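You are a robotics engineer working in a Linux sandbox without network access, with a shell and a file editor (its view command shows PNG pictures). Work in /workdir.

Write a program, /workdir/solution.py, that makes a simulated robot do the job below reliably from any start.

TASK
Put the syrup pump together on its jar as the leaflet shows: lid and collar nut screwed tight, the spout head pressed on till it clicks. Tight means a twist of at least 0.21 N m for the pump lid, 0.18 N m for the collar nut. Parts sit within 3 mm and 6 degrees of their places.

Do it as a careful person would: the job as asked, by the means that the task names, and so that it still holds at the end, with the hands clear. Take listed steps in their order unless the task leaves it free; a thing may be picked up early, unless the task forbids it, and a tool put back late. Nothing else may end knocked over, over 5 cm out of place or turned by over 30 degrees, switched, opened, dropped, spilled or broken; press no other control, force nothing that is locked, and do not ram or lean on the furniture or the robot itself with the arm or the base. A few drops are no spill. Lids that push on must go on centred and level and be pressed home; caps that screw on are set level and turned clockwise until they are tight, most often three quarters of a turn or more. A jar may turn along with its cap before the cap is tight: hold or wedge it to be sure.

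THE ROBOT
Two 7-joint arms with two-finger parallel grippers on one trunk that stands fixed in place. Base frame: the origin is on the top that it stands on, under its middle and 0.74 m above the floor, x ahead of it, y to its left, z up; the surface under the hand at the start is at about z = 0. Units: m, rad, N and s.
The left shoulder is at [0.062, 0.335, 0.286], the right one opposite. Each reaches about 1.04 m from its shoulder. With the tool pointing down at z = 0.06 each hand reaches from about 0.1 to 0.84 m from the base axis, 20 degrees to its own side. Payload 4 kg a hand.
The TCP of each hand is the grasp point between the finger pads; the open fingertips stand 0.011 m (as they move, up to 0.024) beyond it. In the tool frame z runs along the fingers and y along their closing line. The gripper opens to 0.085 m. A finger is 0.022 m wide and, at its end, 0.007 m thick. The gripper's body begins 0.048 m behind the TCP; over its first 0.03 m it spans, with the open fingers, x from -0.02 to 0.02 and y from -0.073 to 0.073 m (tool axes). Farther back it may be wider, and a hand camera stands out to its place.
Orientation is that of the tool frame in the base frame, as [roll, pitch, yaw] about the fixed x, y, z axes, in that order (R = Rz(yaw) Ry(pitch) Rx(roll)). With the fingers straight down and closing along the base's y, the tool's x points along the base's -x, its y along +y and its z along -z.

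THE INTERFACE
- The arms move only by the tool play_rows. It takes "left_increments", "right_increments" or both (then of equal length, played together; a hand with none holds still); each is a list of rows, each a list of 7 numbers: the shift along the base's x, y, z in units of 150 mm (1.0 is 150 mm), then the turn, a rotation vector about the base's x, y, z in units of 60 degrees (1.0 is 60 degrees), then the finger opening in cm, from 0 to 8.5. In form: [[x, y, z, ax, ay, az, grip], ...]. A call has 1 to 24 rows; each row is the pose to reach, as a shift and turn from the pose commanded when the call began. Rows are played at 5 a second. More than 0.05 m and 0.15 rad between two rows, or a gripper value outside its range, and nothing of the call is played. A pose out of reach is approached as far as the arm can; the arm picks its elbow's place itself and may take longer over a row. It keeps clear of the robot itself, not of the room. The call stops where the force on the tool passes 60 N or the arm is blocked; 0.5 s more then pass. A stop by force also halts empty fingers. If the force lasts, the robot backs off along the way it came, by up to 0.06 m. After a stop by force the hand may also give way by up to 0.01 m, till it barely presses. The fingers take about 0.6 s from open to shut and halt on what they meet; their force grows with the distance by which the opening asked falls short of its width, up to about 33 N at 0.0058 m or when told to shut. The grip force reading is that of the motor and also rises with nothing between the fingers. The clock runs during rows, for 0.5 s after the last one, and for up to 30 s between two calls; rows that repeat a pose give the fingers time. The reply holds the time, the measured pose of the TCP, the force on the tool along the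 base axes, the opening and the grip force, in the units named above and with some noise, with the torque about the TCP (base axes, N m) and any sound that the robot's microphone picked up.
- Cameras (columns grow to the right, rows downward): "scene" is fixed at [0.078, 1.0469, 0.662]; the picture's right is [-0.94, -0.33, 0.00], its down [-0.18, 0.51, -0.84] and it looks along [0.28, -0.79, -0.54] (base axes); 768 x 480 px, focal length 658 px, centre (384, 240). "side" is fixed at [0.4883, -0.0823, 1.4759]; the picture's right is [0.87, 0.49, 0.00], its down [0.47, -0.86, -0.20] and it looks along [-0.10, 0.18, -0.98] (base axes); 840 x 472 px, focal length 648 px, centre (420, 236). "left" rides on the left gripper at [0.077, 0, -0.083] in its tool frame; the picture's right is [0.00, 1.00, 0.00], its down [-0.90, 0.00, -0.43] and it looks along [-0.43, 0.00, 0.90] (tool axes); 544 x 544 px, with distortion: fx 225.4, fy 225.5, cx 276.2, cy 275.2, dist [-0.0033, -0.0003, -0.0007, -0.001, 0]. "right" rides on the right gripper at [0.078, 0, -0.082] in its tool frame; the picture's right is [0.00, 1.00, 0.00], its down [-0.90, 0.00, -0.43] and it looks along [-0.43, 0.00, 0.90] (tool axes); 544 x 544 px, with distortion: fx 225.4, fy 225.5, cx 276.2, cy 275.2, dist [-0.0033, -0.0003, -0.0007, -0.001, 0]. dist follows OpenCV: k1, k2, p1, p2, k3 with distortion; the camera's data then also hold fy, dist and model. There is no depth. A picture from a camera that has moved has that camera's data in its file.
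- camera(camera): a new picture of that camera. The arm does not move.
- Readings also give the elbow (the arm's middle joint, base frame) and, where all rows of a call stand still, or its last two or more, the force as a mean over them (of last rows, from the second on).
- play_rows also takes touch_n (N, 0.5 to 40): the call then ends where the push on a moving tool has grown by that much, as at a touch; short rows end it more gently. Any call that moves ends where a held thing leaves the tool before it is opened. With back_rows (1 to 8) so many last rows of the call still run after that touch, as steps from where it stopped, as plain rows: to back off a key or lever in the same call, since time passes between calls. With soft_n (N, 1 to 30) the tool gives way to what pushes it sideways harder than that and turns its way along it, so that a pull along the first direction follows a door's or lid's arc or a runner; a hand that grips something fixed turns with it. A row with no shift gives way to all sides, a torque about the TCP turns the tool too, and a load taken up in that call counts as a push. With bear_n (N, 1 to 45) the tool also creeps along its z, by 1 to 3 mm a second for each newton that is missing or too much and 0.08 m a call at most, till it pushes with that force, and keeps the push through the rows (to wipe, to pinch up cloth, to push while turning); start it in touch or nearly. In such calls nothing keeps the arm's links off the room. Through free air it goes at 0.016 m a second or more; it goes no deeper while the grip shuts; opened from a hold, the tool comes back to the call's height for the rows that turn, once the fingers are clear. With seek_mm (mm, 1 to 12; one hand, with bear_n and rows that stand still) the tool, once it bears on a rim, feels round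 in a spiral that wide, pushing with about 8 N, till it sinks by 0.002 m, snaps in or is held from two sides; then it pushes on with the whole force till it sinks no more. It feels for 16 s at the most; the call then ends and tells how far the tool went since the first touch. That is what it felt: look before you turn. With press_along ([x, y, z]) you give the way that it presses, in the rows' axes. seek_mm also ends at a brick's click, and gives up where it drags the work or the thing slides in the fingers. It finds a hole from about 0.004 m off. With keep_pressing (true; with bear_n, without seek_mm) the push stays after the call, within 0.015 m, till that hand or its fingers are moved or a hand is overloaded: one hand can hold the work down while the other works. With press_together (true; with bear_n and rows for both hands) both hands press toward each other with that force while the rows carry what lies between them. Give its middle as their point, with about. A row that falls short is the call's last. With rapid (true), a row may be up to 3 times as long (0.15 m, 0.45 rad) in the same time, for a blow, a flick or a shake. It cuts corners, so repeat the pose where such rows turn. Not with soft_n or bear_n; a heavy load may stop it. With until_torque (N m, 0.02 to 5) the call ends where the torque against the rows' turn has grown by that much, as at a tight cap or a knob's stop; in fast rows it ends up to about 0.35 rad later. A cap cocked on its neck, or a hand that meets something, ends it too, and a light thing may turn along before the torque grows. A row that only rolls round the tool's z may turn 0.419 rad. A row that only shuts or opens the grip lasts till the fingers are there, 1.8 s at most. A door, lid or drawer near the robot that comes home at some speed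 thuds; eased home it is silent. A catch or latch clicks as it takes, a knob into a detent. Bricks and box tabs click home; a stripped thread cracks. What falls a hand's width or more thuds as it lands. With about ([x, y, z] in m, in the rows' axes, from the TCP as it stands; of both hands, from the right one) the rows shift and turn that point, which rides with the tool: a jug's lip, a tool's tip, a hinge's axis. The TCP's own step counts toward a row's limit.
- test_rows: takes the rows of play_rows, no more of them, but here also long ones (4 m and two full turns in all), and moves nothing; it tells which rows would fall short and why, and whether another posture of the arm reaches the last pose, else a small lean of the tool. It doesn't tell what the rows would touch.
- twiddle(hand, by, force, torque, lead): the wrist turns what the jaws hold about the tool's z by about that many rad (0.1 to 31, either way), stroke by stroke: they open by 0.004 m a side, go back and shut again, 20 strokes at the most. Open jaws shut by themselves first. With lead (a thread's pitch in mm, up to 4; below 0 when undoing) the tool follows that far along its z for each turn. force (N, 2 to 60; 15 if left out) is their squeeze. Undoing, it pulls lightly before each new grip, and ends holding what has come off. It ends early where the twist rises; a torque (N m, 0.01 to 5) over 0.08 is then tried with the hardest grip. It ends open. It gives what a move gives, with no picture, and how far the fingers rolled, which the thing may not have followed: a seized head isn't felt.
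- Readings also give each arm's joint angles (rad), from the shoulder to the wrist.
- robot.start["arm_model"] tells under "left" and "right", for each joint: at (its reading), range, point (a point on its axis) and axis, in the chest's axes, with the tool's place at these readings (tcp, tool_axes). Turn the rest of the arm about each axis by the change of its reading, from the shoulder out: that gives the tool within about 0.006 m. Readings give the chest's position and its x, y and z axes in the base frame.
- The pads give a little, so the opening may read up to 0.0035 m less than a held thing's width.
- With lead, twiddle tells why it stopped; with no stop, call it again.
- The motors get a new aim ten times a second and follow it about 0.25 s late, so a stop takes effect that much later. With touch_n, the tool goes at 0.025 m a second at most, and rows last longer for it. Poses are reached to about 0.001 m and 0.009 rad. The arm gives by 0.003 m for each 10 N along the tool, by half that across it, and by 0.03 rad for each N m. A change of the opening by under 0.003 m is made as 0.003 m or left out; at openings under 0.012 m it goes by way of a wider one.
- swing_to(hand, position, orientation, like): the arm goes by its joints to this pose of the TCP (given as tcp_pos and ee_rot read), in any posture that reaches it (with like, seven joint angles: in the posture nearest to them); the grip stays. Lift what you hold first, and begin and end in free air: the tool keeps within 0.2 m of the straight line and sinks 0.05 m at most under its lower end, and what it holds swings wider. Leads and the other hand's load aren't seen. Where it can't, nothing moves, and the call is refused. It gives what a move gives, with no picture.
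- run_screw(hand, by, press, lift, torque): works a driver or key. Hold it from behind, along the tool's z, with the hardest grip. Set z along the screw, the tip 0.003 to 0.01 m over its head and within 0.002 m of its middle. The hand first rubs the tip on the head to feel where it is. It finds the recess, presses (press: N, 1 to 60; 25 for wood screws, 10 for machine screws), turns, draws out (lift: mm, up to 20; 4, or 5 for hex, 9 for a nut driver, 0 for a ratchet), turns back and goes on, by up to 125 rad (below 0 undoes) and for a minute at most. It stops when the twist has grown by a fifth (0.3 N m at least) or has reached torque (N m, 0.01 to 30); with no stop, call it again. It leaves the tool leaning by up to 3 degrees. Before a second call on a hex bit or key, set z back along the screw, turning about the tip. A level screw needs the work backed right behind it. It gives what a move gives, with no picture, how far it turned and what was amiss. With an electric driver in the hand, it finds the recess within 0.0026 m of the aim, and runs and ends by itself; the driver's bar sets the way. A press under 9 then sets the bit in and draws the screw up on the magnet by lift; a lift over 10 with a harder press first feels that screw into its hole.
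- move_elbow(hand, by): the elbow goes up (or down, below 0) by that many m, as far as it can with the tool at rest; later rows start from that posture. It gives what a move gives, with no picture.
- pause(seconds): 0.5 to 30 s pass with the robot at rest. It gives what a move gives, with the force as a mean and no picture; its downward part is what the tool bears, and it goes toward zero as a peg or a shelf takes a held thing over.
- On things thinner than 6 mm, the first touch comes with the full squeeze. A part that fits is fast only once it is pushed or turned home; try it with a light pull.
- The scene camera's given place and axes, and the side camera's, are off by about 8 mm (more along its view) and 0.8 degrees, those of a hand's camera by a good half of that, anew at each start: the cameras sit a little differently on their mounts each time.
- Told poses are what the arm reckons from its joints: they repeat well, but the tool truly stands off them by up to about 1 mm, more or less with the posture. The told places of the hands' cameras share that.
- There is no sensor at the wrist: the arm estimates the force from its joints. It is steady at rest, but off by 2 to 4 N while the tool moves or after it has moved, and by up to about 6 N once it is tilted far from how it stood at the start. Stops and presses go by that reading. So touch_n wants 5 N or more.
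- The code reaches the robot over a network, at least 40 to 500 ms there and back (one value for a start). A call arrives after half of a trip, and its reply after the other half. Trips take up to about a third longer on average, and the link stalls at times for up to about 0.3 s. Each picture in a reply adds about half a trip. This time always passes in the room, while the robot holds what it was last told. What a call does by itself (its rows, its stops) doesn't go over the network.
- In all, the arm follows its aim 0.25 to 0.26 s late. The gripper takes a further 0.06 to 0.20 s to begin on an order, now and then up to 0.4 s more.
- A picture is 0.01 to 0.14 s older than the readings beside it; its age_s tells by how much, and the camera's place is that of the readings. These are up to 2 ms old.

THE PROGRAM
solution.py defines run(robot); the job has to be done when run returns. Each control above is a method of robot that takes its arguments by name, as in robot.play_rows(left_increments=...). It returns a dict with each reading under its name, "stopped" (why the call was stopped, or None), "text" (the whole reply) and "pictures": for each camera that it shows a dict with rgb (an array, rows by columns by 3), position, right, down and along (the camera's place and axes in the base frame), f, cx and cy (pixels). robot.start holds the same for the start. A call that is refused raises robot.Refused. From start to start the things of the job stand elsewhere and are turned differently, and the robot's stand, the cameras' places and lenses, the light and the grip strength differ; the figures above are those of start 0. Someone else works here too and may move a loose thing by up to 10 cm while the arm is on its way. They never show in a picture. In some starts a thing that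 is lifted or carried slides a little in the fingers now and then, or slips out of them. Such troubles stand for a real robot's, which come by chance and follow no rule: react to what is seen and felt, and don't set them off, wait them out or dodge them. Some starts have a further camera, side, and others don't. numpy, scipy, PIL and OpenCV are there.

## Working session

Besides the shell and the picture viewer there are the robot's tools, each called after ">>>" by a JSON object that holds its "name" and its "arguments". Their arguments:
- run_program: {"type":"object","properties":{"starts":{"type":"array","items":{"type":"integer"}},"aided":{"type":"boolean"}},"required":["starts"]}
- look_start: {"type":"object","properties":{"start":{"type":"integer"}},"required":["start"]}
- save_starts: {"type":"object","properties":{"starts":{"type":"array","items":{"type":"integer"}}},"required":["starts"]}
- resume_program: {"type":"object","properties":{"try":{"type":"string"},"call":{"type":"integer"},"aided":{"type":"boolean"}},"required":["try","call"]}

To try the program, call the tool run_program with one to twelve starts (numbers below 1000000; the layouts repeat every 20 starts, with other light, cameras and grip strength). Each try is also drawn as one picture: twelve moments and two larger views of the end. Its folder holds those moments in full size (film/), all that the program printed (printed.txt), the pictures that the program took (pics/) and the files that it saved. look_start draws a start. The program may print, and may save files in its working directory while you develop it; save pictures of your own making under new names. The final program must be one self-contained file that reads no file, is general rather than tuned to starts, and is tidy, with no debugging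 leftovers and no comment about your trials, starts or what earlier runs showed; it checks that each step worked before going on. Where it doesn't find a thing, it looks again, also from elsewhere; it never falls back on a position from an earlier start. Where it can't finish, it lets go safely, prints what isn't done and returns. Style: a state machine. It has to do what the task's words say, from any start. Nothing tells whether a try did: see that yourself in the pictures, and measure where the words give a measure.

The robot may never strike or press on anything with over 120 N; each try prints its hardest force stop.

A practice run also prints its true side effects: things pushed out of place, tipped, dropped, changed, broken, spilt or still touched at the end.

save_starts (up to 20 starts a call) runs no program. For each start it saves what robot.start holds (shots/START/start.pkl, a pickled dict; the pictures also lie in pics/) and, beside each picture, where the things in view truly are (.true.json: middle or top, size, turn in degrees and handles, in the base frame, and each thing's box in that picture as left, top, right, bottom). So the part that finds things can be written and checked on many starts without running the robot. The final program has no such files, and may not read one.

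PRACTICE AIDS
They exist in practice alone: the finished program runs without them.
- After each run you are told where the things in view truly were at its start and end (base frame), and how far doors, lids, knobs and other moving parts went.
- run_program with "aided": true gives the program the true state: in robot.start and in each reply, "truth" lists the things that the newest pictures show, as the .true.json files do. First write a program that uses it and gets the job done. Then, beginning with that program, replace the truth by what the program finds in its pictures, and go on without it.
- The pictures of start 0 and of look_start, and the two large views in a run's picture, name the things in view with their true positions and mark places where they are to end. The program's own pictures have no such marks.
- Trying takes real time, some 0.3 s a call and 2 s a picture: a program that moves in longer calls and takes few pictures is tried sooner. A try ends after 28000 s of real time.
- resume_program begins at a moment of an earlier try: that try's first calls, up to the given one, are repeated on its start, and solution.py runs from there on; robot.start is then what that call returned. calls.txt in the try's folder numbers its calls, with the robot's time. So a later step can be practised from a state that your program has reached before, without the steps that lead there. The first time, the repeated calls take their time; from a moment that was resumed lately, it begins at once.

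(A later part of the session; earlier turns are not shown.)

```bash
cd /workdir; cat src/30_arm.py src/40_planner.py
```

```text
# ----------------------------------------------------------------------------
# The arms: kinematics, body and the calls that move them
# ----------------------------------------------------------------------------

FULL_OPENING = 0.085
ROW_STEP, ROW_TURN, ROWS_PER_CALL = 0.046, 0.14, 24
JOINT_MARGIN = 0.06
NO_LOAD = np.zeros((0, 4))


def tip_depth(opening):
    """How far the fingertips stand beyond the TCP; the fingers swing on an arc."""
    return np.sqrt(0.0571 ** 2 - (opening / 2 - 0.0051) ** 2) - 0.0327


def hand_spheres(opening):
    """Rows of x, y, z and radius, in the tool frame, that cover the gripper and its cameras; the large ones first."""
    tip, half = tip_depth(opening), opening / 2
    central = [(0, 0, -0.100, 0.042), (0, 0, -0.140, 0.046), (0.085, 0, -0.093, 0.028), (0.055, 0, -0.112, 0.022),
               (0, 0, -0.062, 0.014)]
    paired = [(0.060, 0.026, -0.168, 0.028), (0, 0.054, -0.085, 0.021), (0, half + 0.022, tip - 0.060, 0.018),
              (0, half + 0.0075, tip - 0.014, 0.0075), (0, 0.020, -0.073, 0.025), (0, half + 0.0075, tip - 0.028, 0.0075),
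              *[(x, half + 0.013, tip - 0.048, 0.012) for x in (-0.005, 0.005)],
              *[(x, half + 0.0035, tip - back, 0.0035) for x in (-0.0075, 0.0075) for back in (0.0035, 0.013, 0.023, 0.034)],
              (0, half + 0.0035, tip - 0.0035, 0.0035)]
    return np.array(central + [(x, side * y, z, radius) for x, y, z, radius in paired for side in (1, -1)])


class Arm:
    """One arm: its model, its last readings and the pose that it was last told."""

    # Spheres along the links: from joint, to joint, share of the way, radius.
    LINKS = np.array([(1, 3, 0.4, 0.055), (1, 3, 0.6, 0.055), (1, 3, 0.8, 0.06), (1, 3, 1.0, 0.07),
                      (3, 5, 0.25, 0.055), (3, 5, 0.5, 0.05), (3, 5, 0.75, 0.05), (3, 5, 1.0, 0.06),
                      (5, 6, 0.4, 0.052), (5, 6, 0.75, 0.048)])
    HAND = np.array([(0, 0.03, -0.015, 0.036), (0, -0.03, -0.015, 0.036), (0, 0.04, -0.07, 0.045), (0, -0.04, -0.07, 0.045),
                     (0, 0, -0.13, 0.05), (0.08, 0, -0.095, 0.034), (0.055, 0, -0.168, 0.05)])

    def __init__(self, name, start):
        model = start["arm_model"][name]
        chest = pose_of(start["chest position"], np.transpose(start["chest axes"]))
        self.name = name
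        self.rest = np.array(model["at"])
        self.low, self.high = np.transpose(model["range"])
        self.points = transform(chest, model["point"])
        self.axes = unit(np.array(model["axis"]) @ chest[:3, :3].T)
        self.cross = np.cross(self.axes[:, None], -np.eye(3))
        self.tool = chest @ pose_of(model["tcp"], Rotation.from_matrix(np.transpose(model["tool_axes"])).as_matrix())
        self.base = self.points[0] * (1, 1, 0)
        self.read(start)
        self.aim, self.aim_readings, self.order = self.pose, 1, FULL_OPENING
        self.load = NO_LOAD

    def read(self, reply):
        axes = Rotation.from_euler("xyz", reply[self.name + "_ee_rot"]).as_matrix()
        self.pose = pose_of(reply[self.name + "_tcp_pos"], axes)
        self.joints = np.array(reply[self.name + "_joint angles"])
        self.opening = reply[self.name + "_gripper_width"]
        self.force = np.array(reply.get(self.name + "_mean force", reply[self.name + "_ft_force"]))
        self.torque = np.array(reply[self.name + "_ft_torque"])

    def forward(self, joints):
        """For rows of joint angles: the tool poses, and each joint's point and axis."""
        count = len(joints)
        rotation, origin = np.tile(np.eye(3), (count, 1, 1)), np.zeros((count, 3))
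        points, axes = np.empty((count, 7, 3)), np.empty((count, 7, 3))
        for i, cross in enumerate(self.cross):
            points[:, i], axes[:, i] = rotation @ self.points[i] + origin, rotation @ self.axes[i]
            angle = (joints[:, i] - self.rest[i])[:, None, None]
            rotation = rotation @ (np.eye(3) + np.sin(angle) * cross + (1 - np.cos(angle)) * (cross @ cross))
            origin = points[:, i] - rotation @ self.points[i]
        poses = np.tile(np.eye(4), (count, 1, 1))
        poses[:, :3, :3], poses[:, :3, 3] = rotation @ self.tool[:3, :3], rotation @ self.tool[:3, 3] + origin
        return poses, points, axes

    def solve(self, joints, goals, rounds=8):
        """Go to the goals by the least joint motion, as the arm does; gives joints and whether they got there."""
        for _ in range(rounds):
            poses, points, axes = self.forward(joints)
            error = np.hstack(gap(poses, goals))
            jacobian = np.concatenate([np.cross(axes, poses[:, None, :3, 3] - points), axes], axis=2)
            normal = np.swapaxes(jacobian, 1, 2) @ jacobian + 2e-5 * np.eye(6)
            step = (jacobian @ np.linalg.solve(normal, error[..., None]))[..., 0]
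            joints = joints + step / np.maximum(1, np.abs(step).max(axis=1, keepdims=True) / 0.3)
        return joints, (np.abs(error).max(axis=1) < 0.003) & (self.slack(joints) > JOINT_MARGIN)

    def slack(self, joints):
        """How far each posture is from a joint's end or from a stretched elbow."""
        return np.minimum(np.minimum(joints - self.low, self.high - joints).min(axis=-1), joints[..., 3] - 0.2)

    def postures(self, goals, swivels=(0.0,)):
        """Elbow-up postures for each goal, by swivel and wrist flip: (goals, kinds, 7), and which are good."""
        straight, points, axes = (item[0] for item in self.forward(np.zeros((1, 7))))
        sense = np.sign(axes[:, 2])
        upper, fore, hand = np.diff([points[1, 2], points[3, 2], points[5, 2], straight[2, 3]])
        shape = (len(goals), 2 * len(swivels))
        goals = np.repeat(goals, shape[1], axis=0)
        swivel = np.tile(np.repeat(swivels, 2), shape[0])
        flip = np.tile([1, -1], len(goals) // 2)

        wrist = goals[:, :3, 3] - hand * goals[:, :3, 2] - self.base - UP * points[1, 2]
        bend = np.arccos(np.clip((length(wrist) ** 2 - upper ** 2 - fore ** 2) / (2 * upper * fore), -0.9, 0.99))
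        radius = length(wrist[:, :2])
        aside = np.arcsin(np.clip(fore * np.sin(bend) * np.sin(swivel) / radius, -0.95, 0.95))
        joints = np.zeros((len(goals), 7))
        joints[:, 0] = sense[0] * wrap(np.arctan2(wrist[:, 1], wrist[:, 0]) - aside)
        joints[:, 1] = (np.arctan2(radius * np.cos(aside), wrist[:, 2])
                        - np.arctan2(fore * np.sin(bend) * np.cos(swivel), upper + fore * np.cos(bend)))
        joints[:, 2], joints[:, 3] = sense[2] * swivel, bend

        poses, _, axes = self.forward(joints)
        basis = np.stack([np.cross(axes[:, 5], poses[:, :3, 2]), axes[:, 5], poses[:, :3, 2]], axis=2)
        rest = np.swapaxes(basis, 1, 2) @ goals[:, :3, :3] @ np.swapaxes(poses[:, :3, :3], 1, 2) @ basis
        joints[:, 4] = sense[4] * np.arctan2(flip * rest[:, 1, 2], flip * rest[:, 0, 2])
        joints[:, 5] = flip * np.arccos(np.clip(rest[:, 2, 2], -1, 1))
        joints[:, 6] = sense[6] * np.arctan2(flip * rest[:, 2, 1], -flip * rest[:, 2, 0])
        joints, good = self.solve(joints, goals)
        return joints.reshape(*shape, 7), good.reshape(shape)

    def link_spheres(self, points):
        first, second = self.LINKS[:, 0].astype(int), self.LINKS[:, 1].astype(int)
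        return points[:, first] + self.LINKS[:, 2:3] * (points[:, second] - points[:, first]), self.LINKS[:, 3]

    def outline(self, joints):
        """Centres, for each posture, and radii of a few spheres that cover the whole arm; the last seven are the hand."""
        poses, points, _ = self.forward(joints)
        centres, radii = self.link_spheres(points)
        shoulder = np.stack([points[:, 1], 0.8 * points[:, 1] + 0.2 * points[:, 3]], axis=1)
        return (np.concatenate([shoulder, centres, transform_all(poses, self.HAND[:, :3])], axis=1),
                np.r_[0.072, 0.058, radii, self.HAND[:, 3]])


class Rig:
    """The robot's controls, in terms of poses."""

    def __init__(self, robot):
        self.robot = robot
        self.arms = [Arm(name, robot.start) for name in ("left", "right")]

    def other(self, arm):
        return self.arms[arm is self.arms[0]]

    def call(self, control, **arguments):
        try:
            reply = getattr(self.robot, control)(**arguments)
        except self.robot.Refused as refusal:
            raise Setback(f"{control} was refused: {refusal}") from refusal
        if "left_tcp_pos" in reply:
            for arm in self.arms:
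                arm.read(reply)
        return reply

    def special(self, control, arm, **arguments):
        """Use a control that steers the hand by itself."""
        reply = self.call(control, hand=arm.name, **arguments)
        arm.aim, arm.aim_readings = arm.pose, 0
        return reply

    def play(self, arm, path, **options):
        """Play rows of poses; tells whether all were played, and gives the last reply."""
        for first in range(0, len(path), ROWS_PER_CALL):
            chunk = np.asarray(path[first:first + ROWS_PER_CALL])
            offset, rotation = gap(arm.aim, chunk)
            rows = np.column_stack([offset / 0.15, rotation / (60 * DEGREE), np.full(len(chunk), 100 * arm.order)])
            reply = self.call("play_rows", **{arm.name + "_increments": rows.tolist()}, **options)
            whole = not reply["stopped"] and not any(words in reply["text"] for words in ("out of reach", "would meet"))
            self.track_aim(arm, chunk[-1], whole and "bear_n" not in options)
            if not whole:
                break
        return whole, reply

    @staticmethod
    def track_aim(arm, told, as_told):
        """Rows count from the commanded pose: keep it, and learn it anew from the readings after a stop."""
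        if not as_told:
            arm.aim, arm.aim_readings = arm.pose, 0
            return
        offset, rotation = gap(told, arm.pose)
        arm.aim = told
        if length(arm.force) < 7 and length(gap(told, arm.pose)[0]) < 0.02:
            arm.aim_readings += 1
            arm.aim = moved(told, offset / arm.aim_readings, rotation / arm.aim_readings)

    def glide(self, arm, *goals, step=ROW_STEP, **options):
        """Move in straight lines through the goals."""
        path = []
        for start, goal in zip([arm.aim, *goals], goals):
            offset, rotation = gap(start, goal)
            path.extend(between(start, goal, 1 + int(max(length(offset) / step, length(rotation) / ROW_TURN))))
        return self.play(arm, path, **options)

    @staticmethod
    def insist(outcome):
        """Raise a setback unless the move went all the way."""
        whole, reply = outcome
        if not whole:
            raise Setback("a move ended early: " + (reply["stopped"] or "out of reach"))

    def stay(self, arm, rows=1, **options):
        return self.play(arm, [arm.aim] * rows, **options)[1]

    def set_fingers(self, arm, opening):
        arm.order = float(np.clip(opening, 0, FULL_OPENING))
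        self.stay(arm, 2)

    def picture(self, arm):
        self.stay(arm)
        return self.call("camera", camera=arm.name)["pictures"][arm.name]


# ----------------------------------------------------------------------------
# Planning: postures and ways that keep clear of everything known
# ----------------------------------------------------------------------------

SWIVELS = (0.0, 0.6, -0.6, 1.1, -1.1)
TRAVEL_MARGIN = 0.025
EXITS = np.vstack([np.outer((0, 0.05, 0.1, 0.16, 0.22, 0.3, 0.4), UP),
                   *[0.11 * heading(np.arange(6) * np.pi / 3) + UP * rise for rise in (0.02, 0.14, 0.28)]])


class NoWay(Setback):
    """No clear way was found; nothing has moved."""


def as_rows(start, path):
    """Thin a finely sampled path out to rows that are as long as the robot allows."""
    offset, rotation = gap(np.concatenate([start[None], path[:-1]]), path)
    effort = np.cumsum(np.maximum(length(offset) / ROW_STEP, length(rotation) / ROW_TURN))
    count = int(effort[-1]) + 1
    rows = []
    for mark in np.arange(1, count + 1) * effort[-1] / count:
        i = min(np.searchsorted(effort, mark), len(path) - 1)
        before, spent = (path[i - 1], effort[i - 1]) if i else (start, 0.0)
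        share = (mark - spent) / max(effort[i] - spent, 1e-9)
        rows.append(moved(before, share * offset[i], share * rotation[i]))
    return rows


def spaces_between(centres, radii, others, other_radii):
    """For a stack of sets of spheres: how far each sphere is from the nearest of the other spheres."""
    return (length(centres[:, :, None] - others[:, None]) - radii[:, None] - other_radii).min(axis=2)


class Planner:
    """Chooses postures and ways, and has the rig follow them."""

    def __init__(self, rig, world):
        self.rig, self.world = rig, world

    def hand_room(self, poses, opening, load=NO_LOAD, **among):
        """For each tool pose the distance of each sphere of hand and load from the things in the room."""
        spheres = np.vstack([hand_spheres(opening), load])
        return self.world.distance(transform_all(poses, spheres[:, :3]), **among) - spheres[:, 3]

    def hand_clearance(self, poses, opening, load=NO_LOAD, **among):
        return self.hand_room(poses, opening, load, **among).min(axis=1)

    def arm_clearance(self, arm, joints, alone=False):
        """Least distance of the links from the room, and of links and hand from the robot, for each posture.

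        With alone, the other arm is taken to be away but for its shoulder.
        """
        centres, radii = arm.outline(joints)
        other = self.rig.other(arm)
        others, other_radii = other.outline(other.joints[None])
        count = 1 if alone else len(other_radii)
        return np.hstack([self.world.distance(centres[:, 2:-7]) - radii[2:-7],
                          spaces_between(centres[:, 9:], radii[9:], centres[:, :4], radii[:4]),
                          spaces_between(centres[:, 2:], radii[2:], others[:, :count], other_radii[:count])]).min(axis=1)

    def strain(self, arm, joints, alone=False):
        """How awkward each posture is; infinite where it would touch something."""
        room = self.arm_clearance(arm, joints, alone)
        elbow = arm.forward(joints)[1][:, 3, 2]
        cost = (2 * np.maximum(0, 0.45 - arm.slack(joints)) + 15 * np.maximum(0, 0.06 - room)
                + 3 * np.maximum(0, 0.35 - np.abs(joints[:, 5])) + 0.3 * (joints[:, 5] < 0)
                + 2 * np.maximum(0, 0.55 - elbow) + 0.1 * np.abs(joints[:, 2]))
        return np.where(room > (0.022 if alone else 0.012), cost, np.inf)

    def ease(self, arm, *stations):
        """For stacks of poses passed in turn: the strain of the best posture for each, with the other arm away."""
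        joints, good = arm.postures(stations[0], SWIVELS[:3])
        kinds = good.shape[1]
        cost = np.full(good.size, np.inf)
        index = np.flatnonzero(good)
        joints, worst = joints.reshape(-1, 7)[index], np.zeros(len(index))
        for station in stations if len(index) else ():
            joints, good = arm.solve(joints, station[index // kinds], 5)
            worst = np.maximum(worst, np.where(good, self.strain(arm, joints, alone=True), np.inf))
        cost[index] = worst
        trespass = np.maximum(0, 0.42 - length((stations[-1][:, :3, 3] - self.rig.other(arm).base)[:, :2]))
        return cost.reshape(-1, kinds).min(axis=1) + 8 * trespass

    def follow(self, arm, joints, paths):
        """Predict the postures along equally long paths: (paths, poses, 7), and which paths can be followed."""
        track, good = [], np.ones(len(paths), bool)
        for i in range(paths.shape[1]):
            before = joints
            joints, reached = arm.solve(joints, paths[:, i], 3)
            good &= reached | (arm.slack(joints) > arm.slack(before) - 0.002) & (i < 8)
            good &= np.abs(joints - before).max(axis=1) < 0.6
            track.append(joints)
        return np.stack(track, axis=1), good

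    def clear_test(self, arm, goal):
        """A test for paths to the goal: hand and load keep their margin, or near the ends what room they have there."""
        opening, ends = max(arm.opening, arm.order), np.array([arm.aim, goal])
        at_ends = np.minimum(self.hand_room(ends, opening, arm.load), 0.01) - 0.002

        def clear(paths):
            poses = paths.reshape(-1, 4, 4)
            away = np.maximum(0, length(poses[:, None, :3, 3] - ends[:, :3, 3]) - 0.04)
            needed = np.minimum(TRAVEL_MARGIN, (at_ends + 0.15 * away[..., None]).min(axis=1))
            return (self.hand_room(poses, opening, arm.load) >= needed).reshape(len(paths), -1).all(axis=1)
        return clear

    @staticmethod
    def exits(arm, pose, postures, clear):
        """Clear straight lines from a pose into free air: their poses, the postures at their ends, and their cost."""
        lines = np.array([between(pose, shift(*offset) @ pose, 5) for offset in EXITS])
        for line_, offset in zip(lines[clear(lines)], EXITS[clear(lines)]):
            joints, good = arm.solve(postures, np.tile(line_[-1], (len(postures), 1, 1)))
            if good.any() or not offset.any():
                yield line_, joints[good] if good.any() else joints, length(offset) + 3 * length(offset[:2])

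    def ways(self, arm, goal, headroom):
        """Clear ways out, across and in to the goal: 40 poses and 30 postures across for each.

        Short ones that keep the headroom over the pump come first, since someone may have moved it.
        """
        ends, good = arm.postures(goal[None], SWIVELS)
        direct, reached = arm.solve(arm.joints[None], goal[None], 15)
        ends = np.vstack([ends[good], direct[reached]])
        if not len(ends):
            return
        clear = self.clear_test(arm, goal)
        floor = 0 if headroom is None else self.world.pump().height + headroom
        spheres = np.vstack([hand_spheres(arm.opening), arm.load])
        outs, ins = list(self.exits(arm, arm.aim, arm.joints[None], clear)), list(self.exits(arm, goal, ends, clear))

        def cost(pair):
            lowest = [(transform(line_[-1], spheres[:, :3])[:, 2] - spheres[:, 3]).min() for line_, _, _ in pair]
            return sum(item[2] for item in pair) + 5 * np.maximum(0, floor - np.array(lowest)).sum()

        for (out, begin, _), (in_, over, _) in sorted(((a, b) for a in outs for b in ins), key=cost):
            across = begin + np.linspace(0, 1, 31)[1:, None] * (over - begin)[:, None]
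            poses = arm.forward(across.reshape(-1, 7))[0].reshape(-1, 30, 4, 4)
            poses[:, -1] = in_[-1]
            good = clear(poses[:, 2::5])
            if good.any():
                good[good] = clear(poses[good])
            if good.any():
                yield np.array([[*out, *middle, *in_[-2::-1], goal] for middle in poses[good]]), across[good]

    def best_way(self, arm, goal, then, swinging, bearable=np.inf):
        """The poses of a way that the arm can follow and go on from, and its posture over the goal; or None."""
        onward = [pose for start, end in zip([goal, *then], then) for pose in between(start, end, 3)]
        allowed = min(0.012, self.arm_clearance(arm, arm.joints[None])[0] - 0.002)
        headroom = 0.08 if swinging else 0.015 if length(gap(arm.aim, goal)[0][:2]) > 0.1 else None
        for paths, across in islice(self.ways(arm, goal, headroom), 16):
            paths = np.array([[*path, *onward] for path in paths])
            if swinging:
                track, good = self.follow(arm, across[:, -1], paths[:, 35:])
                track = np.concatenate([across, track], axis=1)
            else:
                track, good = self.follow(arm, np.tile(arm.joints, (len(paths), 1)), paths)
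            strain = self.strain(arm, track[:, -1])
            good &= strain < bearable
            for i in np.argsort(strain + 0.1 * np.abs(np.diff(track, axis=1)).max(axis=2).sum(axis=1)):
                if good[i] and self.arm_clearance(arm, track[i]).min() > allowed:
                    return paths[i, :40], across[i, -1]
        return None

    def raise_elbow(self, arm):
        """Least-motion moves let the elbow drift sideways; bring it back up where that is clear, and tell if so."""
        joints, good = arm.postures(arm.pose[None])
        best = min(joints[good], key=lambda item: np.abs(item - arm.joints)[4:].max(), default=arm.joints)
        rise = np.diff(arm.forward(np.array([arm.joints, best]))[1][:, 3, 2])[0]
        on_the_way = arm.joints + np.linspace(0.2, 1, 5)[:, None] * (best - arm.joints)
        if rise < 0.03 or np.abs(best - arm.joints).max() > 1.8 or self.arm_clearance(arm, on_the_way).min() < 0.03:
            return False
        self.rig.special("move_elbow", arm, by=float(rise - 0.004))
        return True

    def travel(self, arm, goal, then=()):
        """Take the hand to the goal through free air, in a posture that can go on to further poses."""
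        postures, good = arm.postures(np.array([goal, *then][-1:]), SWIVELS)
        bearable = 1.0 + self.strain(arm, postures[good]).min(initial=np.inf)
        way = self.best_way(arm, goal, then, False, bearable)
        if way is None and self.raise_elbow(arm):
            way = self.best_way(arm, goal, then, False, bearable)
        swing = None if way else self.best_way(arm, goal, then, True, bearable)
        if swing:
            self.swing(arm, *swing)
            return
        way = way or self.best_way(arm, goal, then, False)
        if way is None:
            raise NoWay(f"no clear way for the {arm.name} hand")
        self.rig.insist(self.rig.play(arm, as_rows(arm.aim, way[0])))

    def swing(self, arm, path, posture):
        """Follow a way, and change the arm's posture while going across."""
        self.rig.insist(self.rig.glide(arm, path[4]))
        reply = self.rig.special("swing_to", arm, position=path[34, :3, 3].tolist(), like=posture.tolist(),
                                 orientation=Rotation.from_matrix(path[34, :3, :3]).as_euler("xyz").tolist())
        self.rig.insist((not reply["stopped"], reply))
        self.rig.insist(self.rig.glide(arm, path[-1]))

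    def park(self, arm, busy_at=()):
        """Hold the hand high by its own shoulder, out of the way of the other hand going to these poses."""
        places = np.array([pose_of(arm.base + heading(angle) * radius + UP * 0.45) @ turn(z=angle + np.pi) @ POINT_DOWN
                           for radius in (0.25, 0.34) for angle in np.arange(-8, 9) * np.pi / 12])
        joints, good = (item[:, 0] for item in arm.postures(places))
        way = length(places[:, :3, 3] - arm.aim[:3, 3])
        cost = np.where(good, self.strain(arm, joints, alone=True), np.inf) + 0.5 * way + 0.3 * (way > 0.01)
        cost[self.hand_clearance(places, FULL_OPENING) < TRAVEL_MARGIN] = np.inf
        busy = self.rig.other(arm)
        postures = [busy.joints]
        if len(busy_at):
            reaching, good = busy.postures(np.array(busy_at))
            postures += [*reaching[good], (reaching[good][:1].sum(axis=0) + busy.joints) / (1 + good.any())]
        centres, radii = busy.outline(np.array(postures))
        spaces = spaces_between(*arm.outline(joints), centres.reshape(1, -1, 3), np.tile(radii, len(postures)))
        cost += 5 * np.maximum(0, 0.16 - spaces).sum(axis=1)
        self.try_in_turn([(arm, places[i]) for i in np.argsort(cost)[:4] if np.isfinite(cost[i])])

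    def visit(self, arms, poses, costs=0.0, tidy=True):
        """Take one of the hands to one of the poses, whichever is easiest; gives that arm."""
        costs = np.where(self.hand_clearance(poses, FULL_OPENING) > 0.02, costs, np.inf)
        options = []
        for arm in arms:
            offset, rotation = gap(np.tile(arm.aim, (len(poses), 1, 1)), poses)
            total = costs + self.ease(arm, poses) + 2 * length(offset) + 0.2 * length(rotation)
            options += [(total[i], arm, poses[i]) for i in np.flatnonzero(np.isfinite(total))]
        return self.try_in_turn([option[1:] for option in sorted(options, key=lambda option: option[0])[:4]], tidy)

    def try_in_turn(self, options, tidy=False, then=()):
        """Travel to the first (arm, pose) to which there is a way; tidy parks the other arm first."""
        for arm, pose in options:
            try:
                if tidy:
                    self.park(self.rig.other(arm), [pose])
                if length(np.array(gap(arm.aim, pose))).max() > 0.02 or len(then):
                    self.travel(arm, pose, then)
                return arm
            except NoWay:
                continue
        raise NoWay("none of the wanted poses can be reached")
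```

```bash
cd /workdir; cat src/50_vision.py src/60_finding.py src/65_eyes.py
```

```text
# ----------------------------------------------------------------------------
# Vision: pictures of the hand cameras, and fitting the shapes' edges to them
# ----------------------------------------------------------------------------

SAMPLE_PIXELS = 2.5

# Each colour as ranges of blue against red, of green and of lightness, all counted from the wood of the top.
COLOURS = {"grey": [(0.1, 0.8), (-0.23, 0.14), (-9, 9)], "white": [(0.1, 0.8), (-0.23, 0.14), (-0.35, 9)],
           "black": [(-0.2, 0.8), (-0.23, 0.14), (-9, -0.3)], "blue": [(0.65, 9), (-0.4, 0.1), (-9, 9)],
           "green": [(0.2, 1.2), (0.17, 9), (-9, 9)], "yellow": [(-9, -0.1), (0.08, 9), (-9, 9)],
           "red": [(-9, -0.1), (-9, -0.17), (-9, 9)], "wood": [(-0.35, 0.28), (-0.2, 0.2), (-9, 9)]}

# Straight edges on one side of the open gripper, in the tool frame (mm); they show where the camera sits.
GRIPPER_EDGES = np.array([
    [(-11.15, 42.83, 4.72), (-11.11, 42.78, -24.91)], [(6.44, 41.85, 8.24), (-4.94, 42.76, 10.28)],
    [(10.73, 47.81, 7.09), (10.69, 42.67, 6.99)], [(7.03, 56.0, -8.29), (7.12, 56.0, -21.68)],
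    [(16.9, 29.47, -50.05), (16.95, 20.81, -60.17)], [(17.2, 37.85, -58.52), (17.28, 28.26, -69.77)],
    [(9.99, 14.89, -49.3), (10.13, 8.21, -49.37)], [(9.98, 6.66, -49.63), (10.05, 0.97, -51.19)],
    [(12.64, 73.04, -44.02), (12.74, 71.23, -57.38)], [(-12.07, 61.77, -44.81), (-12.01, 59.25, -63.78)],
    [(6.89, 66.18, -33.71), (6.99, 61.11, -31.96)]])


def gripper_hulls(opening):
    """Convex bodies, in the tool frame, that cover the gripper as its own camera sees it."""
    half, tip = 500 * opening, 1000 * tip_depth(opening)
    pad = [(11, y, z) for y in (half, half + 7) for z in (tip - 3, tip - 38)] + [(7, half, tip), (7, half + 7, tip)]
    finger = [(7, y, z) for y in (half + 3, half + 14) for z in (tip - 6, tip - 50)]
    links = [(17, half + 1, tip - 43), (17, half + 9, tip - 39), (13, half + 27, tip - 45), (13, half + 32, tip - 50),
             (13, 72, -90), (17, 6.5, -77), (-17, 6.5, -77)]
    palm = [(10, 0, -49), (10, 17, -49), (18, 22, -60), (30, 30, -85), (30, 0, -85)]
    return [np.vstack([body, np.multiply(body, (-1, 1, 1))]) * (1, side, 1) / 1000
            for body in (pad, finger, links, palm) for side in (1, -1)]


def camera_pose(picture):
    axes = np.column_stack([picture[axis] for axis in ("right", "down", "along")])
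    return pose_of(picture["position"], Rotation.from_matrix(axes).as_matrix())


class View:
    """A picture with its camera's pose and lens, and a mask of where the robot is not in the way."""

    def __init__(self, picture, pose):
        self.pose, self.eye = pose, pose[:3, 3]
        self.focal = np.array([picture["f"], picture.get("fy", picture["f"])])
        self.centre = np.array([picture["cx"], picture["cy"]])
        self.distortion = picture.get("dist", [0] * 5)
        self.tones = cv2.GaussianBlur(np.asarray(picture["rgb"], np.float32), (0, 0), 0.6)
        self.free = np.pad(np.ones(np.subtract(self.tones.shape[:2], 6), np.uint8), 3)
        self.wood, self.maps = np.zeros(3), {}

    def shades(self):
        """For each pixel how blue against red, how green and how light it is."""
        return np.log(self.tones + 8) @ np.array([(-1, -0.5, 1 / 3), (0, 1, 1 / 3), (1, -0.5, 1 / 3)], np.float32)

    def tint(self, colour):
        """For each pixel how far it has that colour, from 0 to 1."""
        if colour not in self.maps:
            low, high = np.transpose(COLOURS[colour])
            shades = self.shades() - self.wood
            self.maps[colour] = np.clip(np.minimum(shades - low, high - shades) / (0.18, 0.1, 0.35), 0, 1).prod(axis=2).astype(np.float32)
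        return self.maps[colour]

    def grain(self, blur):
        """For each pixel the way that edges run there, as a vector of twice their angle; it is short where they are faint."""
        if blur not in self.maps:
            across, down = (cv2.Scharr(self.tones, cv2.CV_32F, *order, scale=1 / 32) for order in ((1, 0), (0, 1)))
            tensor = np.stack([across ** 2 - down ** 2, 2 * across * down, across ** 2 + down ** 2], axis=2).sum(axis=3)
            tensor = cv2.GaussianBlur(tensor, (0, 0), blur)
            self.maps[blur] = (tensor[..., :2] / (tensor[..., 2:] + 80 / blur)).astype(np.float16)
        return self.maps[blur]

    def block(self, mask, hulls):
        """Clear the mask where the convex bodies show."""
        for hull in hulls:
            if np.any((hull - self.eye) @ self.pose[:3, 2] > 0.01):
                corners = cv2.convexHull(np.clip(self.project(hull), -2e4, 2e4).round().astype(np.int32))
                cv2.fillConvexPoly(mask, corners, 0)
                cv2.polylines(mask, [corners], True, 0, 2)
        return mask

    def project(self, points):
        local = (points - self.eye) @ self.pose[:3, :3]
        x, y = np.moveaxis(local[..., :2] / np.maximum(local[..., 2:], 0.003), -1, 0)
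        k1, k2, p1, p2, k3 = self.distortion
        r2 = x * x + y * y
        near = r2 < 5
        swell = 1 + near * (r2 * (k1 + r2 * (k2 + r2 * k3)) + 2 * p1 * y + 2 * p2 * x)
        return np.stack([x * swell + near * p2 * r2, y * swell + near * p1 * r2], axis=-1) * self.focal + self.centre

    def edges(self, shapes, pose, screens=()):
        """The shapes' edge points in sight: in the room, in the picture, and their normals in the picture."""
        eye = transform(inverse(pose), self.eye)
        spacing = SAMPLE_PIXELS * length(eye - shapes[0].skin.mean(axis=0)) / self.focal[0]
        points, tangents = joined([shape.edges(eye, spacing) for shape in shapes])
        for shape in shapes:
            seen = ~shape.hides(points, eye)
            points, tangents = points[seen], tangents[seen]
        points, tangents = transform(pose, points), tangents @ pose[:3, :3].T
        pixels = self.project(points)
        along = unit(self.project(points + 1e-4 * tangents) - pixels)
        seen = self.sees(points, screens)
        return points[seen], pixels[seen], along[seen, ::-1] * (1, -1)

    def sees(self, points, screens=()):
        """Which points are in the picture and hidden neither by the robot nor by the screens: (thing, pose) pairs."""
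        seen = (look_up(self.free, self.project(points)) > 0) & ((points - self.eye) @ self.pose[:3, 2] > 0.01)
        rays = unit(points - self.eye)
        for thing, pose in screens:
            near = np.flatnonzero(seen & (length(np.cross(rays, transform(pose, thing.centre) - self.eye)) < thing.reach))
            for shape in thing.shapes if len(near) else ():
                seen[near] &= ~shape.hides(transform(inverse(pose), points[near]), transform(inverse(pose), self.eye))
        return seen

    def nearest_edges(self, pixels, normals, reach):
        """How far along each normal the picture has its likeliest edge, and how much that edge counts."""
        offsets = np.arange(-2 * reach - 2, 2 * reach + 3) / 2
        across = np.array([-1, 0, 1])[:, None, None] * normals[:, ::-1] * (1, -1)
        spots = ((pixels + across)[:, :, None] + offsets[:, None] * normals[:, None]).astype(np.float32)
        strips = cv2.remap(self.tones, spots.reshape(-1, len(offsets), 2), None, cv2.INTER_CUBIC).reshape(3, len(pixels), -1, 3)
        profile = strips.mean(axis=0)
        slope = length(profile[:, 2:] - profile[:, :-2])
        askew = length(strips[2] - strips[0])[:, 2:-2] / 2
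        before, here, after = slope[:, :-2], slope[:, 1:-1], slope[:, 2:]
        worth = (here >= before) * (here > after) * here ** 2 / (here ** 2 + (2 * askew) ** 2 + 10 ** 2)
        best = np.arange(len(pixels)), np.argmax(worth * np.sqrt(here) * np.exp(-(offsets[2:-2] / reach) ** 2), axis=1)
        peak = (after - before)[best] / np.maximum(2 * here - before - after, 1e-6)[best] / 4
        return offsets[2:-2][best[1]] + np.clip(peak, -0.25, 0.25), worth[best]

    def sensitivity(self, points, normals):
        """Pixels that edge points move along their normals for each metre along the base axes."""
        return np.sum((self.project(points + 1e-5 * np.eye(3)[:, None]) - self.project(points)) * normals, axis=2).T / 1e-5


def look_up(image, pixels):
    columns, rows = np.moveaxis(np.clip(np.rint(pixels), 0, np.subtract(image.shape[1::-1], 1)).astype(int), -1, 0)
    return image[rows, columns]


def freedom(shifts=(), turns=()):
    """The ways in which a fit may change a pose, each as long as it is likely: rows of shift and rotation vector."""
    return np.array([[*item, 0, 0, 0] for item in shifts] + [[0, 0, 0, *item] for item in turns])


def fit(shapes, pose, views, ways, pivot=None, screens=(), reaches=(4, 3, 2, 2)):
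    """Move the shapes till their edges lie on the pictures'; gives the pose and the share of edges that match."""
    pivot = transform(pose, shapes[0].skin.mean(axis=0)) if pivot is None else pivot
    amounts, now, match = np.zeros(len(ways)), pose, 0.0
    for reach in reaches:
        pieces = []
        for view in views:
            points, pixels, normals = view.edges(shapes, now, screens)
            if len(points):
                pull = view.sensitivity(points, normals)
                pieces.append((np.hstack([pull, np.cross(points - pivot, pull)]) @ ways.T, *view.nearest_edges(pixels, normals, reach)))
        if not pieces:
            return pose, 0.0
        slopes, offsets, worth = joined(pieces)
        step = np.zeros(len(ways))
        for tolerance in reach * np.array([0.6, 0.4, 0.3, 0.25, 0.25]):
            weights = worth / (1 + ((offsets - slopes @ step) / tolerance) ** 2) ** 2
            step = np.linalg.solve((slopes.T * weights) @ slopes + np.eye(len(ways)), slopes.T @ (weights * offsets) - amounts)
        amounts += step
        offset, rotation = np.split(amounts @ ways, 2)
        now = pose_of(pivot + offset) @ turn(*rotation) @ pose_of(-pivot) @ pose
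        match = np.mean(worth * np.exp(-((offsets - slopes @ step) / 0.8) ** 2))
    return now, match


def find_mount(pictures, told):
    """Where the camera truly sits on the tool, from pictures of the open gripper; and how well they match."""
    views = [View(picture, told) for picture in pictures]
    shapes = [Lines(np.vstack([GRIPPER_EDGES, GRIPPER_EDGES * (1, -1, 1)]))]
    ways, pivot = freedom(0.005 * np.eye(3), 0.008 * np.eye(3)), told[:3, 3]
    guesses = [fit(shapes, pose_of(0.007 * np.subtract(offset, 1)), views[:2], ways, pivot, reaches=(20, 14, 9, 5, 3))
               for offset in np.ndindex(3, 3, 3)]
    pose, match = fit(shapes, max(guesses, key=lambda item: item[1])[0], views, ways, pivot, reaches=(3, 2, 2))
    return inverse(pose) @ told, match


# ----------------------------------------------------------------------------
# Finding things: where their colour shows in all views, which pose explains the edges there
# ----------------------------------------------------------------------------

CELL = 0.003
TOP_SIZE = np.array([1.25, 0.88])
LEVEL = np.eye(3)[:2]
LIKELY, SURE = 0.6, 0.88


def top_grid(corners, cell):
    """Points on the top between two corners."""
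    x, y = np.meshgrid(*[np.arange(low, high, cell) for low, high in np.transpose(corners)], indexing="ij")
    return np.stack([x, y, np.zeros_like(x)], axis=-1)


def wood_shade(views):
    """The usual shade of the top in these views."""
    spots = top_grid([(0.03, -0.36), (0.63, 0.42)], 0.018).reshape(-1, 3)
    samples = np.vstack([look_up(view.shades(), view.project(spots[view.sees(spots)])) for view in views])
    return np.median(samples[samples[:, 0] < np.percentile(samples[:, 0], 30) + 0.12], axis=0)


def top_corners(views):
    """Two opposite corners of the top: where a rectangle of its size, either way round, covers the most wood."""
    grid = top_grid([(-0.4, -1.1), (1.4, 1.1)], 0.005)
    spots = grid.reshape(-1, 3)
    seen = np.array([view.sees(spots) / length(spots - view.eye) ** 2 for view in views])
    wood = np.array([look_up(view.tint("wood"), view.project(spots)) for view in views])
    vote = (seen * (wood - 0.4)).sum(axis=0).reshape(grid.shape[:2])
    options = []
    for size in (TOP_SIZE, TOP_SIZE[::-1]):
        cover = ndimage.uniform_filter(vote, np.rint(size / 0.005).astype(int), mode="constant")
        middle = grid[np.unravel_index(np.argmax(cover), cover.shape)][:2]
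        options.append((cover.max(), np.array([middle - size / 2, middle + size / 2])))
    return max(options, key=score_of)[1]


def likeness(thing, pose, views, screens=(), step=0.0, count=0):
    """How well edges and colour bear the thing out (about 1 where it is), and its pose, at the best shift on a level grid."""
    offsets = (np.array(list(np.ndindex(2 * count + 1, 2 * count + 1))) - count) * step @ LEVEL
    centre, total, weight = transform(pose, thing.centre), np.zeros(len(offsets)), 10
    for view in views:
        points, pixels, normals = view.edges(thing.shapes, pose, screens)
        skin = transform(pose, thing.skin)
        skin = view.project(skin[view.sees(skin, screens)])
        if len(points) < 6:
            continue
        moves = (view.project(centre + offsets) - view.project(centre))[:, None]
        blur = 2.0 ** np.clip(np.rint(np.log2(0.4 * step * view.focal[0] / length(centre - view.eye) + 0.5)), -0.5, 3)
        twice = np.column_stack([normals[:, 0] ** 2 - normals[:, 1] ** 2, 2 * normals[:, 0] * normals[:, 1]])
        sparse = slice(None, None, 1 + len(points) // 150)
        score = np.sum(look_up(view.grain(blur), pixels[sparse] + moves) * twice[sparse], axis=2).mean(axis=1)
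        if len(skin):
            rim = cv2.convexHull(view.project(transform(pose, thing.body)).astype(np.float32))[:, 0]
            rim = np.vstack([rim + share * (np.roll(rim, 1, axis=0) - rim) for share in (0, 0.33, 0.67)])
            halo = rim + 0.1 * (rim - rim.mean(axis=0)) + 2 * unit(rim - rim.mean(axis=0))
            tint = view.tint(thing.colour)
            score = (score + look_up(tint, skin + moves).mean(axis=1) - 0.7 * look_up(tint, halo + moves).mean(axis=1)) / 2
        total += len(points) * score
        weight += len(points)
    return total.max() / weight / thing.clarity, pose_of(offsets[np.argmax(total)]) @ pose


def likely_spots(thing, views, world):
    """The places, best first, where a patch of the thing's colour and size shows from all sides."""
    grid = top_grid(world.top + [[0.015], [-0.015]], CELL)
    if RACK in world.poses and thing not in (JAR, LEAFLET):
        grid[(np.abs(transform(inverse(world.poses[RACK]), grid))[..., :2] < (0.11, 0.035)).all(axis=2), 2] = 0.008
    covers = [(other, pose) for other, pose in world.others(thing) if other is not RACK]
    if LID in world.stacked and thing is not JAR:
        grid[length(grid[..., :2] - world.poses[LID][:2, 3]) < LID.size, 2] = world.poses[LID][2, 3] + 0.0133
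    level = grid + UP * {JAR.name: 0.11, LEAFLET.name: 0.06}.get(thing.name, min(thing.height / 2, 0.014))
    shown, seen = np.zeros(grid.shape[:2]), np.zeros(grid.shape[:2])
    for view in views:
        pixels = view.project(level).astype(np.float32)
        open_ = view.block(view.free.copy(), [transform(pose, hull) for other, pose in covers for hull in other.hulls])
        weight = np.where(grid[..., 2] > 0.05, look_up(view.free, pixels), look_up(open_, pixels)) / length(level - view.eye) ** 2
        shown += weight * cv2.remap(view.tint(thing.colour), pixels, None, cv2.INTER_LINEAR)
        seen += weight
    share = shown / (seen + 2)
    near, wide = (ndimage.uniform_filter(share, 1 + 2 * int(factor * thing.size / CELL), mode="nearest") for factor in (0.7, 2.2))
    merit = near - 0.8 * wide
    if LEAFLET in world.poses and thing is not LEAFLET:
        merit[(np.abs(transform(inverse(world.poses[LEAFLET]), grid))[..., :2] < (0.21, 0.096)).all(axis=2)] = 0
    while merit.max() > 0.04:
        peak = np.unravel_index(np.argmax(merit), merit.shape)
        labels = ndimage.label((merit > 0.5 * merit[peak]) & (length(grid - grid[peak]) < 5 * thing.size))[0]
        patch = labels == labels[peak]
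        yield np.r_[grid[patch].mean(axis=0)[:2], grid[peak][2]]
        merit[ndimage.distance_transform_edt(~patch) * CELL < 0.7 * thing.size] = 0


def nearest(views, point, screens):
    """The views that show the point, the nearest first."""
    return sorted((view for view in views if view.sees(point[None], screens)[0]), key=lambda view: length(view.eye - point))


def settle(thing, pose, views, screens, sway):
    """Fit a resting thing that may be off by about sway; a flat foot stays flat. Gives likeness and pose."""
    flat = abs(pose[2, 2]) > 0.999
    ways = freedom([*sway * LEVEL, UP * (0.0003 if flat else 0.003)], [*LEVEL * (0.0003 if flat else 0.08), UP * 0.15])
    reach = int(np.clip(sway / 0.004, 3, 10))
    return likeness(thing, fit(thing.shapes, pose, views, ways, None, screens, (reach, reach, 3, 2, 2))[0], views, screens)


def examine(thing, spot, views, screens):
    """The likeness and pose of the thing near a spot, whichever way it lies."""
    views = nearest(views, spot + UP * min(thing.height / 2, 0.1), screens)
    step, trials = max(0.0015, thing.size / 5), []
    for rest in thing.rests:
        spread = np.sqrt(np.mean(length(transform(rest, thing.cloud - thing.centre)[:, :2]) ** 2))
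        count = 1 if thing.round and abs(rest[2, 2]) > 0.999 else int(np.clip(np.pi * spread / step, 8, 40))
        sweep = [likeness(thing, thing.resting(turn(z=2 * np.pi * i / count) @ rest, spot), views[:3], (), step, 6)
                 for i in range(count)]
        trials += sorted(sweep, key=score_of, reverse=True)[:3]
    trials.sort(key=score_of, reverse=True)
    return max((settle(thing, pose, views[:5], screens, 3 * step) for score, pose in trials[:5] if score > 0.7 * trials[0][0]),
               key=score_of, default=(0, None))


def windings(thing):
    """The turns about its own axis in which to try a thing; which way the spring's coils begin is not kept."""
    return np.arange(4 if thing is SPRING else 1) * np.pi / 2


def refind(thing, pose, views, screens, span=0.008):
    """The likeness and pose of a thing that should be within about span of the given pose."""
    centre = transform(pose, thing.centre)
    views = sorted(views, key=lambda view: length(view.eye - centre) + (not view.sees(centre[None])[0]))[:5]
    guesses = [pose] + [likeness(thing, pose @ turn(z=angle), views, screens, span / 8, 8)[1] for angle in windings(thing)]
    score, found = max((settle(thing, guess, views, screens, span / 2) for guess in guesses), key=score_of)
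    return score, found @ turn(z=yaw_of(inverse(found) @ pose) if thing is SPRING else 0)


def score_of(find):
    return find[0]


def fit_held(part, view, inside):
    """Where the part sits in the tool's frame: as expected, unless the view shows that it slid or tipped."""
    x, y, z = view.tool[:3, :3].T
    expected, pivot = view.tool @ inside, transform(view.tool, (0, 0, 0.012))

    def attempt(drop, tip, looseness):
        ways = freedom([0.0007 * x, 0.0003 * y, 0.0007 * z, 0.003 * looseness * UP],
                       [0.003 * x, 0.04 * looseness * y, 0.003 * z, 0.03 * expected[:3, 2]])
        guess = pose_of(pivot - UP * drop) @ turn(*tip * y) @ pose_of(-pivot) @ expected
        pose, match = fit(part.shapes, guess, [view], ways, pivot, (), (5, 4, 3, 2, 2))
        return match - 0.025 * np.count_nonzero([drop, tip, looseness == 1]), pose

    slid = [attempt(drop, tip, 1) for drop in (0, 0.003, 0.006, 0.009, 0.013, -0.003) for tip in (0, 0.12, -0.12)]
    return inverse(view.tool) @ max([attempt(0, 0, 0.15), *slid], key=score_of)[1]


def label_bearing(views, jar):
    """The direction that the jar's dark label faces, or None as long as no end of it has been seen well."""
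    angles = np.arange(360) * DEGREE
    votes = np.zeros(360)
    for view in views:
        light = []
        for height in (0.028, 0.039, 0.080, 0.091):
            points = jar[:3, 3] + heading(angles) * JAR.size + UP * height
            facing = np.sum(unit(view.eye - points) * heading(angles), axis=1)
            light.append(np.where(view.sees(points) & (facing > 0.25), look_up(view.shades()[..., 2], view.project(points)), np.nan))
        darker = np.fmax(*np.clip([light[0] - light[1], light[3] - light[2]], -0.1, 0.5))
        votes += np.nan_to_num(darker - 0.25) * facing
    cover = ndimage.uniform_filter1d(votes, 105, mode="wrap") * 105
    best = np.argmax(cover)
    distinct = cover[best] - max(cover[best - 6], cover[(best + 6) % 360])
    return angles[best] if cover[best] > 2 and distinct > 0.4 else None


class Eyes:
    """Takes views with the hand cameras and keeps the world up to date with them."""

    def __init__(self, rig, world):
        self.rig, self.world = rig, world
        self.first = rig.robot.start["pictures"]
        self.told = {arm: inverse(arm.pose) @ camera_pose(self.first[arm.name]) for arm in rig.arms}
        self.mounts, self.woods = {}, {}
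        self.misses = []

    def shoot(self, arm):
        """A picture, with the tool's pose and the bodies that cover the robot in it."""
        picture = self.rig.picture(arm)
        tool = camera_pose(picture) @ inverse(self.told[arm])
        covers = [transform(tool, hull) for hull in gripper_hulls(arm.opening)]
        covers += [post.hull() for post in self.world.posts]
        for each in self.rig.arms:
            centres, radii = each.outline(each.joints[None])
            spheres = list(zip(centres[0], radii))
            covers += [centre + 0.85 * radius * SPHERE for centre, radius in spheres[:9 if each is arm else None]]
        return picture, tool, covers

    def develop(self, arm, shots):
        """Views from shots; the first ones of a camera also show where it sits and how it renders the wood."""
        if arm not in self.mounts:
            self.mounts[arm] = find_mount([self.first[arm.name]] + [shot[0] for shot in shots], self.told[arm])[0]
        views = []
        for picture, tool, covers in shots:
            view = View(picture, tool @ self.mounts[arm])
            view.block(view.free, covers)
            views.append(view)
        if arm not in self.woods:
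            self.woods[arm] = wood_shade(views)
        for view, (_, tool, _) in zip(views, shots):
            view.wood, view.tool = self.woods[arm], tool
        return views

    def look(self, arm):
        return self.develop(arm, [self.shoot(arm)])[0]

    def rank_sights(self, arm, tools, thing, held=()):
        """The tool poses, those first from which the camera would see most of the thing."""
        view = View(self.first[arm.name], self.mounts[arm])
        view.block(view.free, gripper_hulls(arm.order or arm.opening))
        model, pose = self.model(thing), self.world.poses[thing]

        def sight(tool):
            screens = [(other, inverse(tool) @ place) for other, place in self.world.others(thing)]
            points = view.edges(model.shapes, inverse(tool) @ pose, [*screens, *held])[0]
            return len(points) * length(transform(inverse(tool) @ pose, model.centre) - view.eye) ** 0.5
        return sorted(tools, key=sight, reverse=True)

    def model(self, thing):
        return self.world.pump() if thing is JAR else thing

    def refind(self, thing, views):
        return refind(self.model(thing), self.world.poses[thing], views, self.world.others(thing))

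    def find_on_pump(self, part, height, views):
        """The likeness of a part on the pump and its pose in the jar's frame: at the expected height, or higher."""
        jar, screens = self.world.poses[JAR], self.world.others(part)
        ways = freedom([*0.0007 * LEVEL, 0.002 * UP], [*0.03 * LEVEL, 0.06 * UP])
        finds = []
        for rise in (0, 0.004, 0.008, 0.013, 0.02, 0.03, 0.045, 0.06):
            pose = fit(part.shapes, jar @ shift(z=height + rise), views, ways, None, screens, (4, 4, 3, 2, 2))[0]
            finds.append((likeness(part, pose, views, screens)[0] - 0.05 * (rise > 0), inverse(jar) @ pose))
        return max(finds, key=score_of)

    def discount(self, thing, find):
        """A find counts for less each time that a closer look did not bear it out."""
        score, pose = find
        missed = sum(other is thing and length(place[:3, 3] - pose[:3, 3]) < 0.015 for other, place in self.misses) if score else 0
        return score - 0.12 * missed, pose

    def finds(self, thing, views):
        """The likeness and pose of the thing wherever it may be, the likeliest places first."""
        world, screens = self.world, self.world.others(thing)
        if thing in world.poses:
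            yield self.refind(thing, views)
        if thing is PLUNGER and RACK in world.poses:
            score, pose = refind(thing, world.poses[RACK] @ RACK_SOCKET, views, screens, 0.002)
            yield 1.3 * score, pose
        if JAR in world.poses and world.stacked.keys() | {thing} == set(STEPS[:len(world.stacked) + 1]) and thing not in IN_BORE:
            score, place = self.find_on_pump(thing, thing.landing, nearest(views, world.poses[JAR][:3, 3] + UP * thing.landing, ())[:5])
            yield score, world.poses[JAR] @ place
        for spot in islice(likely_spots(thing, views, world), 5):
            score, pose = examine(self.model(thing), spot, views, screens)
            if score and np.array_equal(np.sign(transform(pose, thing.centre)[:2] - world.top), [[1, 1], [-1, -1]]):
                yield score, pose

    def update(self, views, keep=False):
        """Search for what is not known; unless told to keep it, see that the rest is still in its place."""
        world = self.world
        if world.top is None:
            world.top = top_corners(views)
        for thing in THINGS:
            if thing in world.stacked or keep and thing in world.poses:
                continue
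            score, pose = 0, None
            for find in self.finds(thing, views):
                score, pose = max((score, pose), self.discount(thing, find), key=score_of)
                if score > SURE:
                    break
            if score > LIKELY:
                world.put(thing, pose)
            elif thing not in (RACK, LEAFLET):
                world.take(thing)
        if LEAFLET in world.poses:
            world.place_wall()
```

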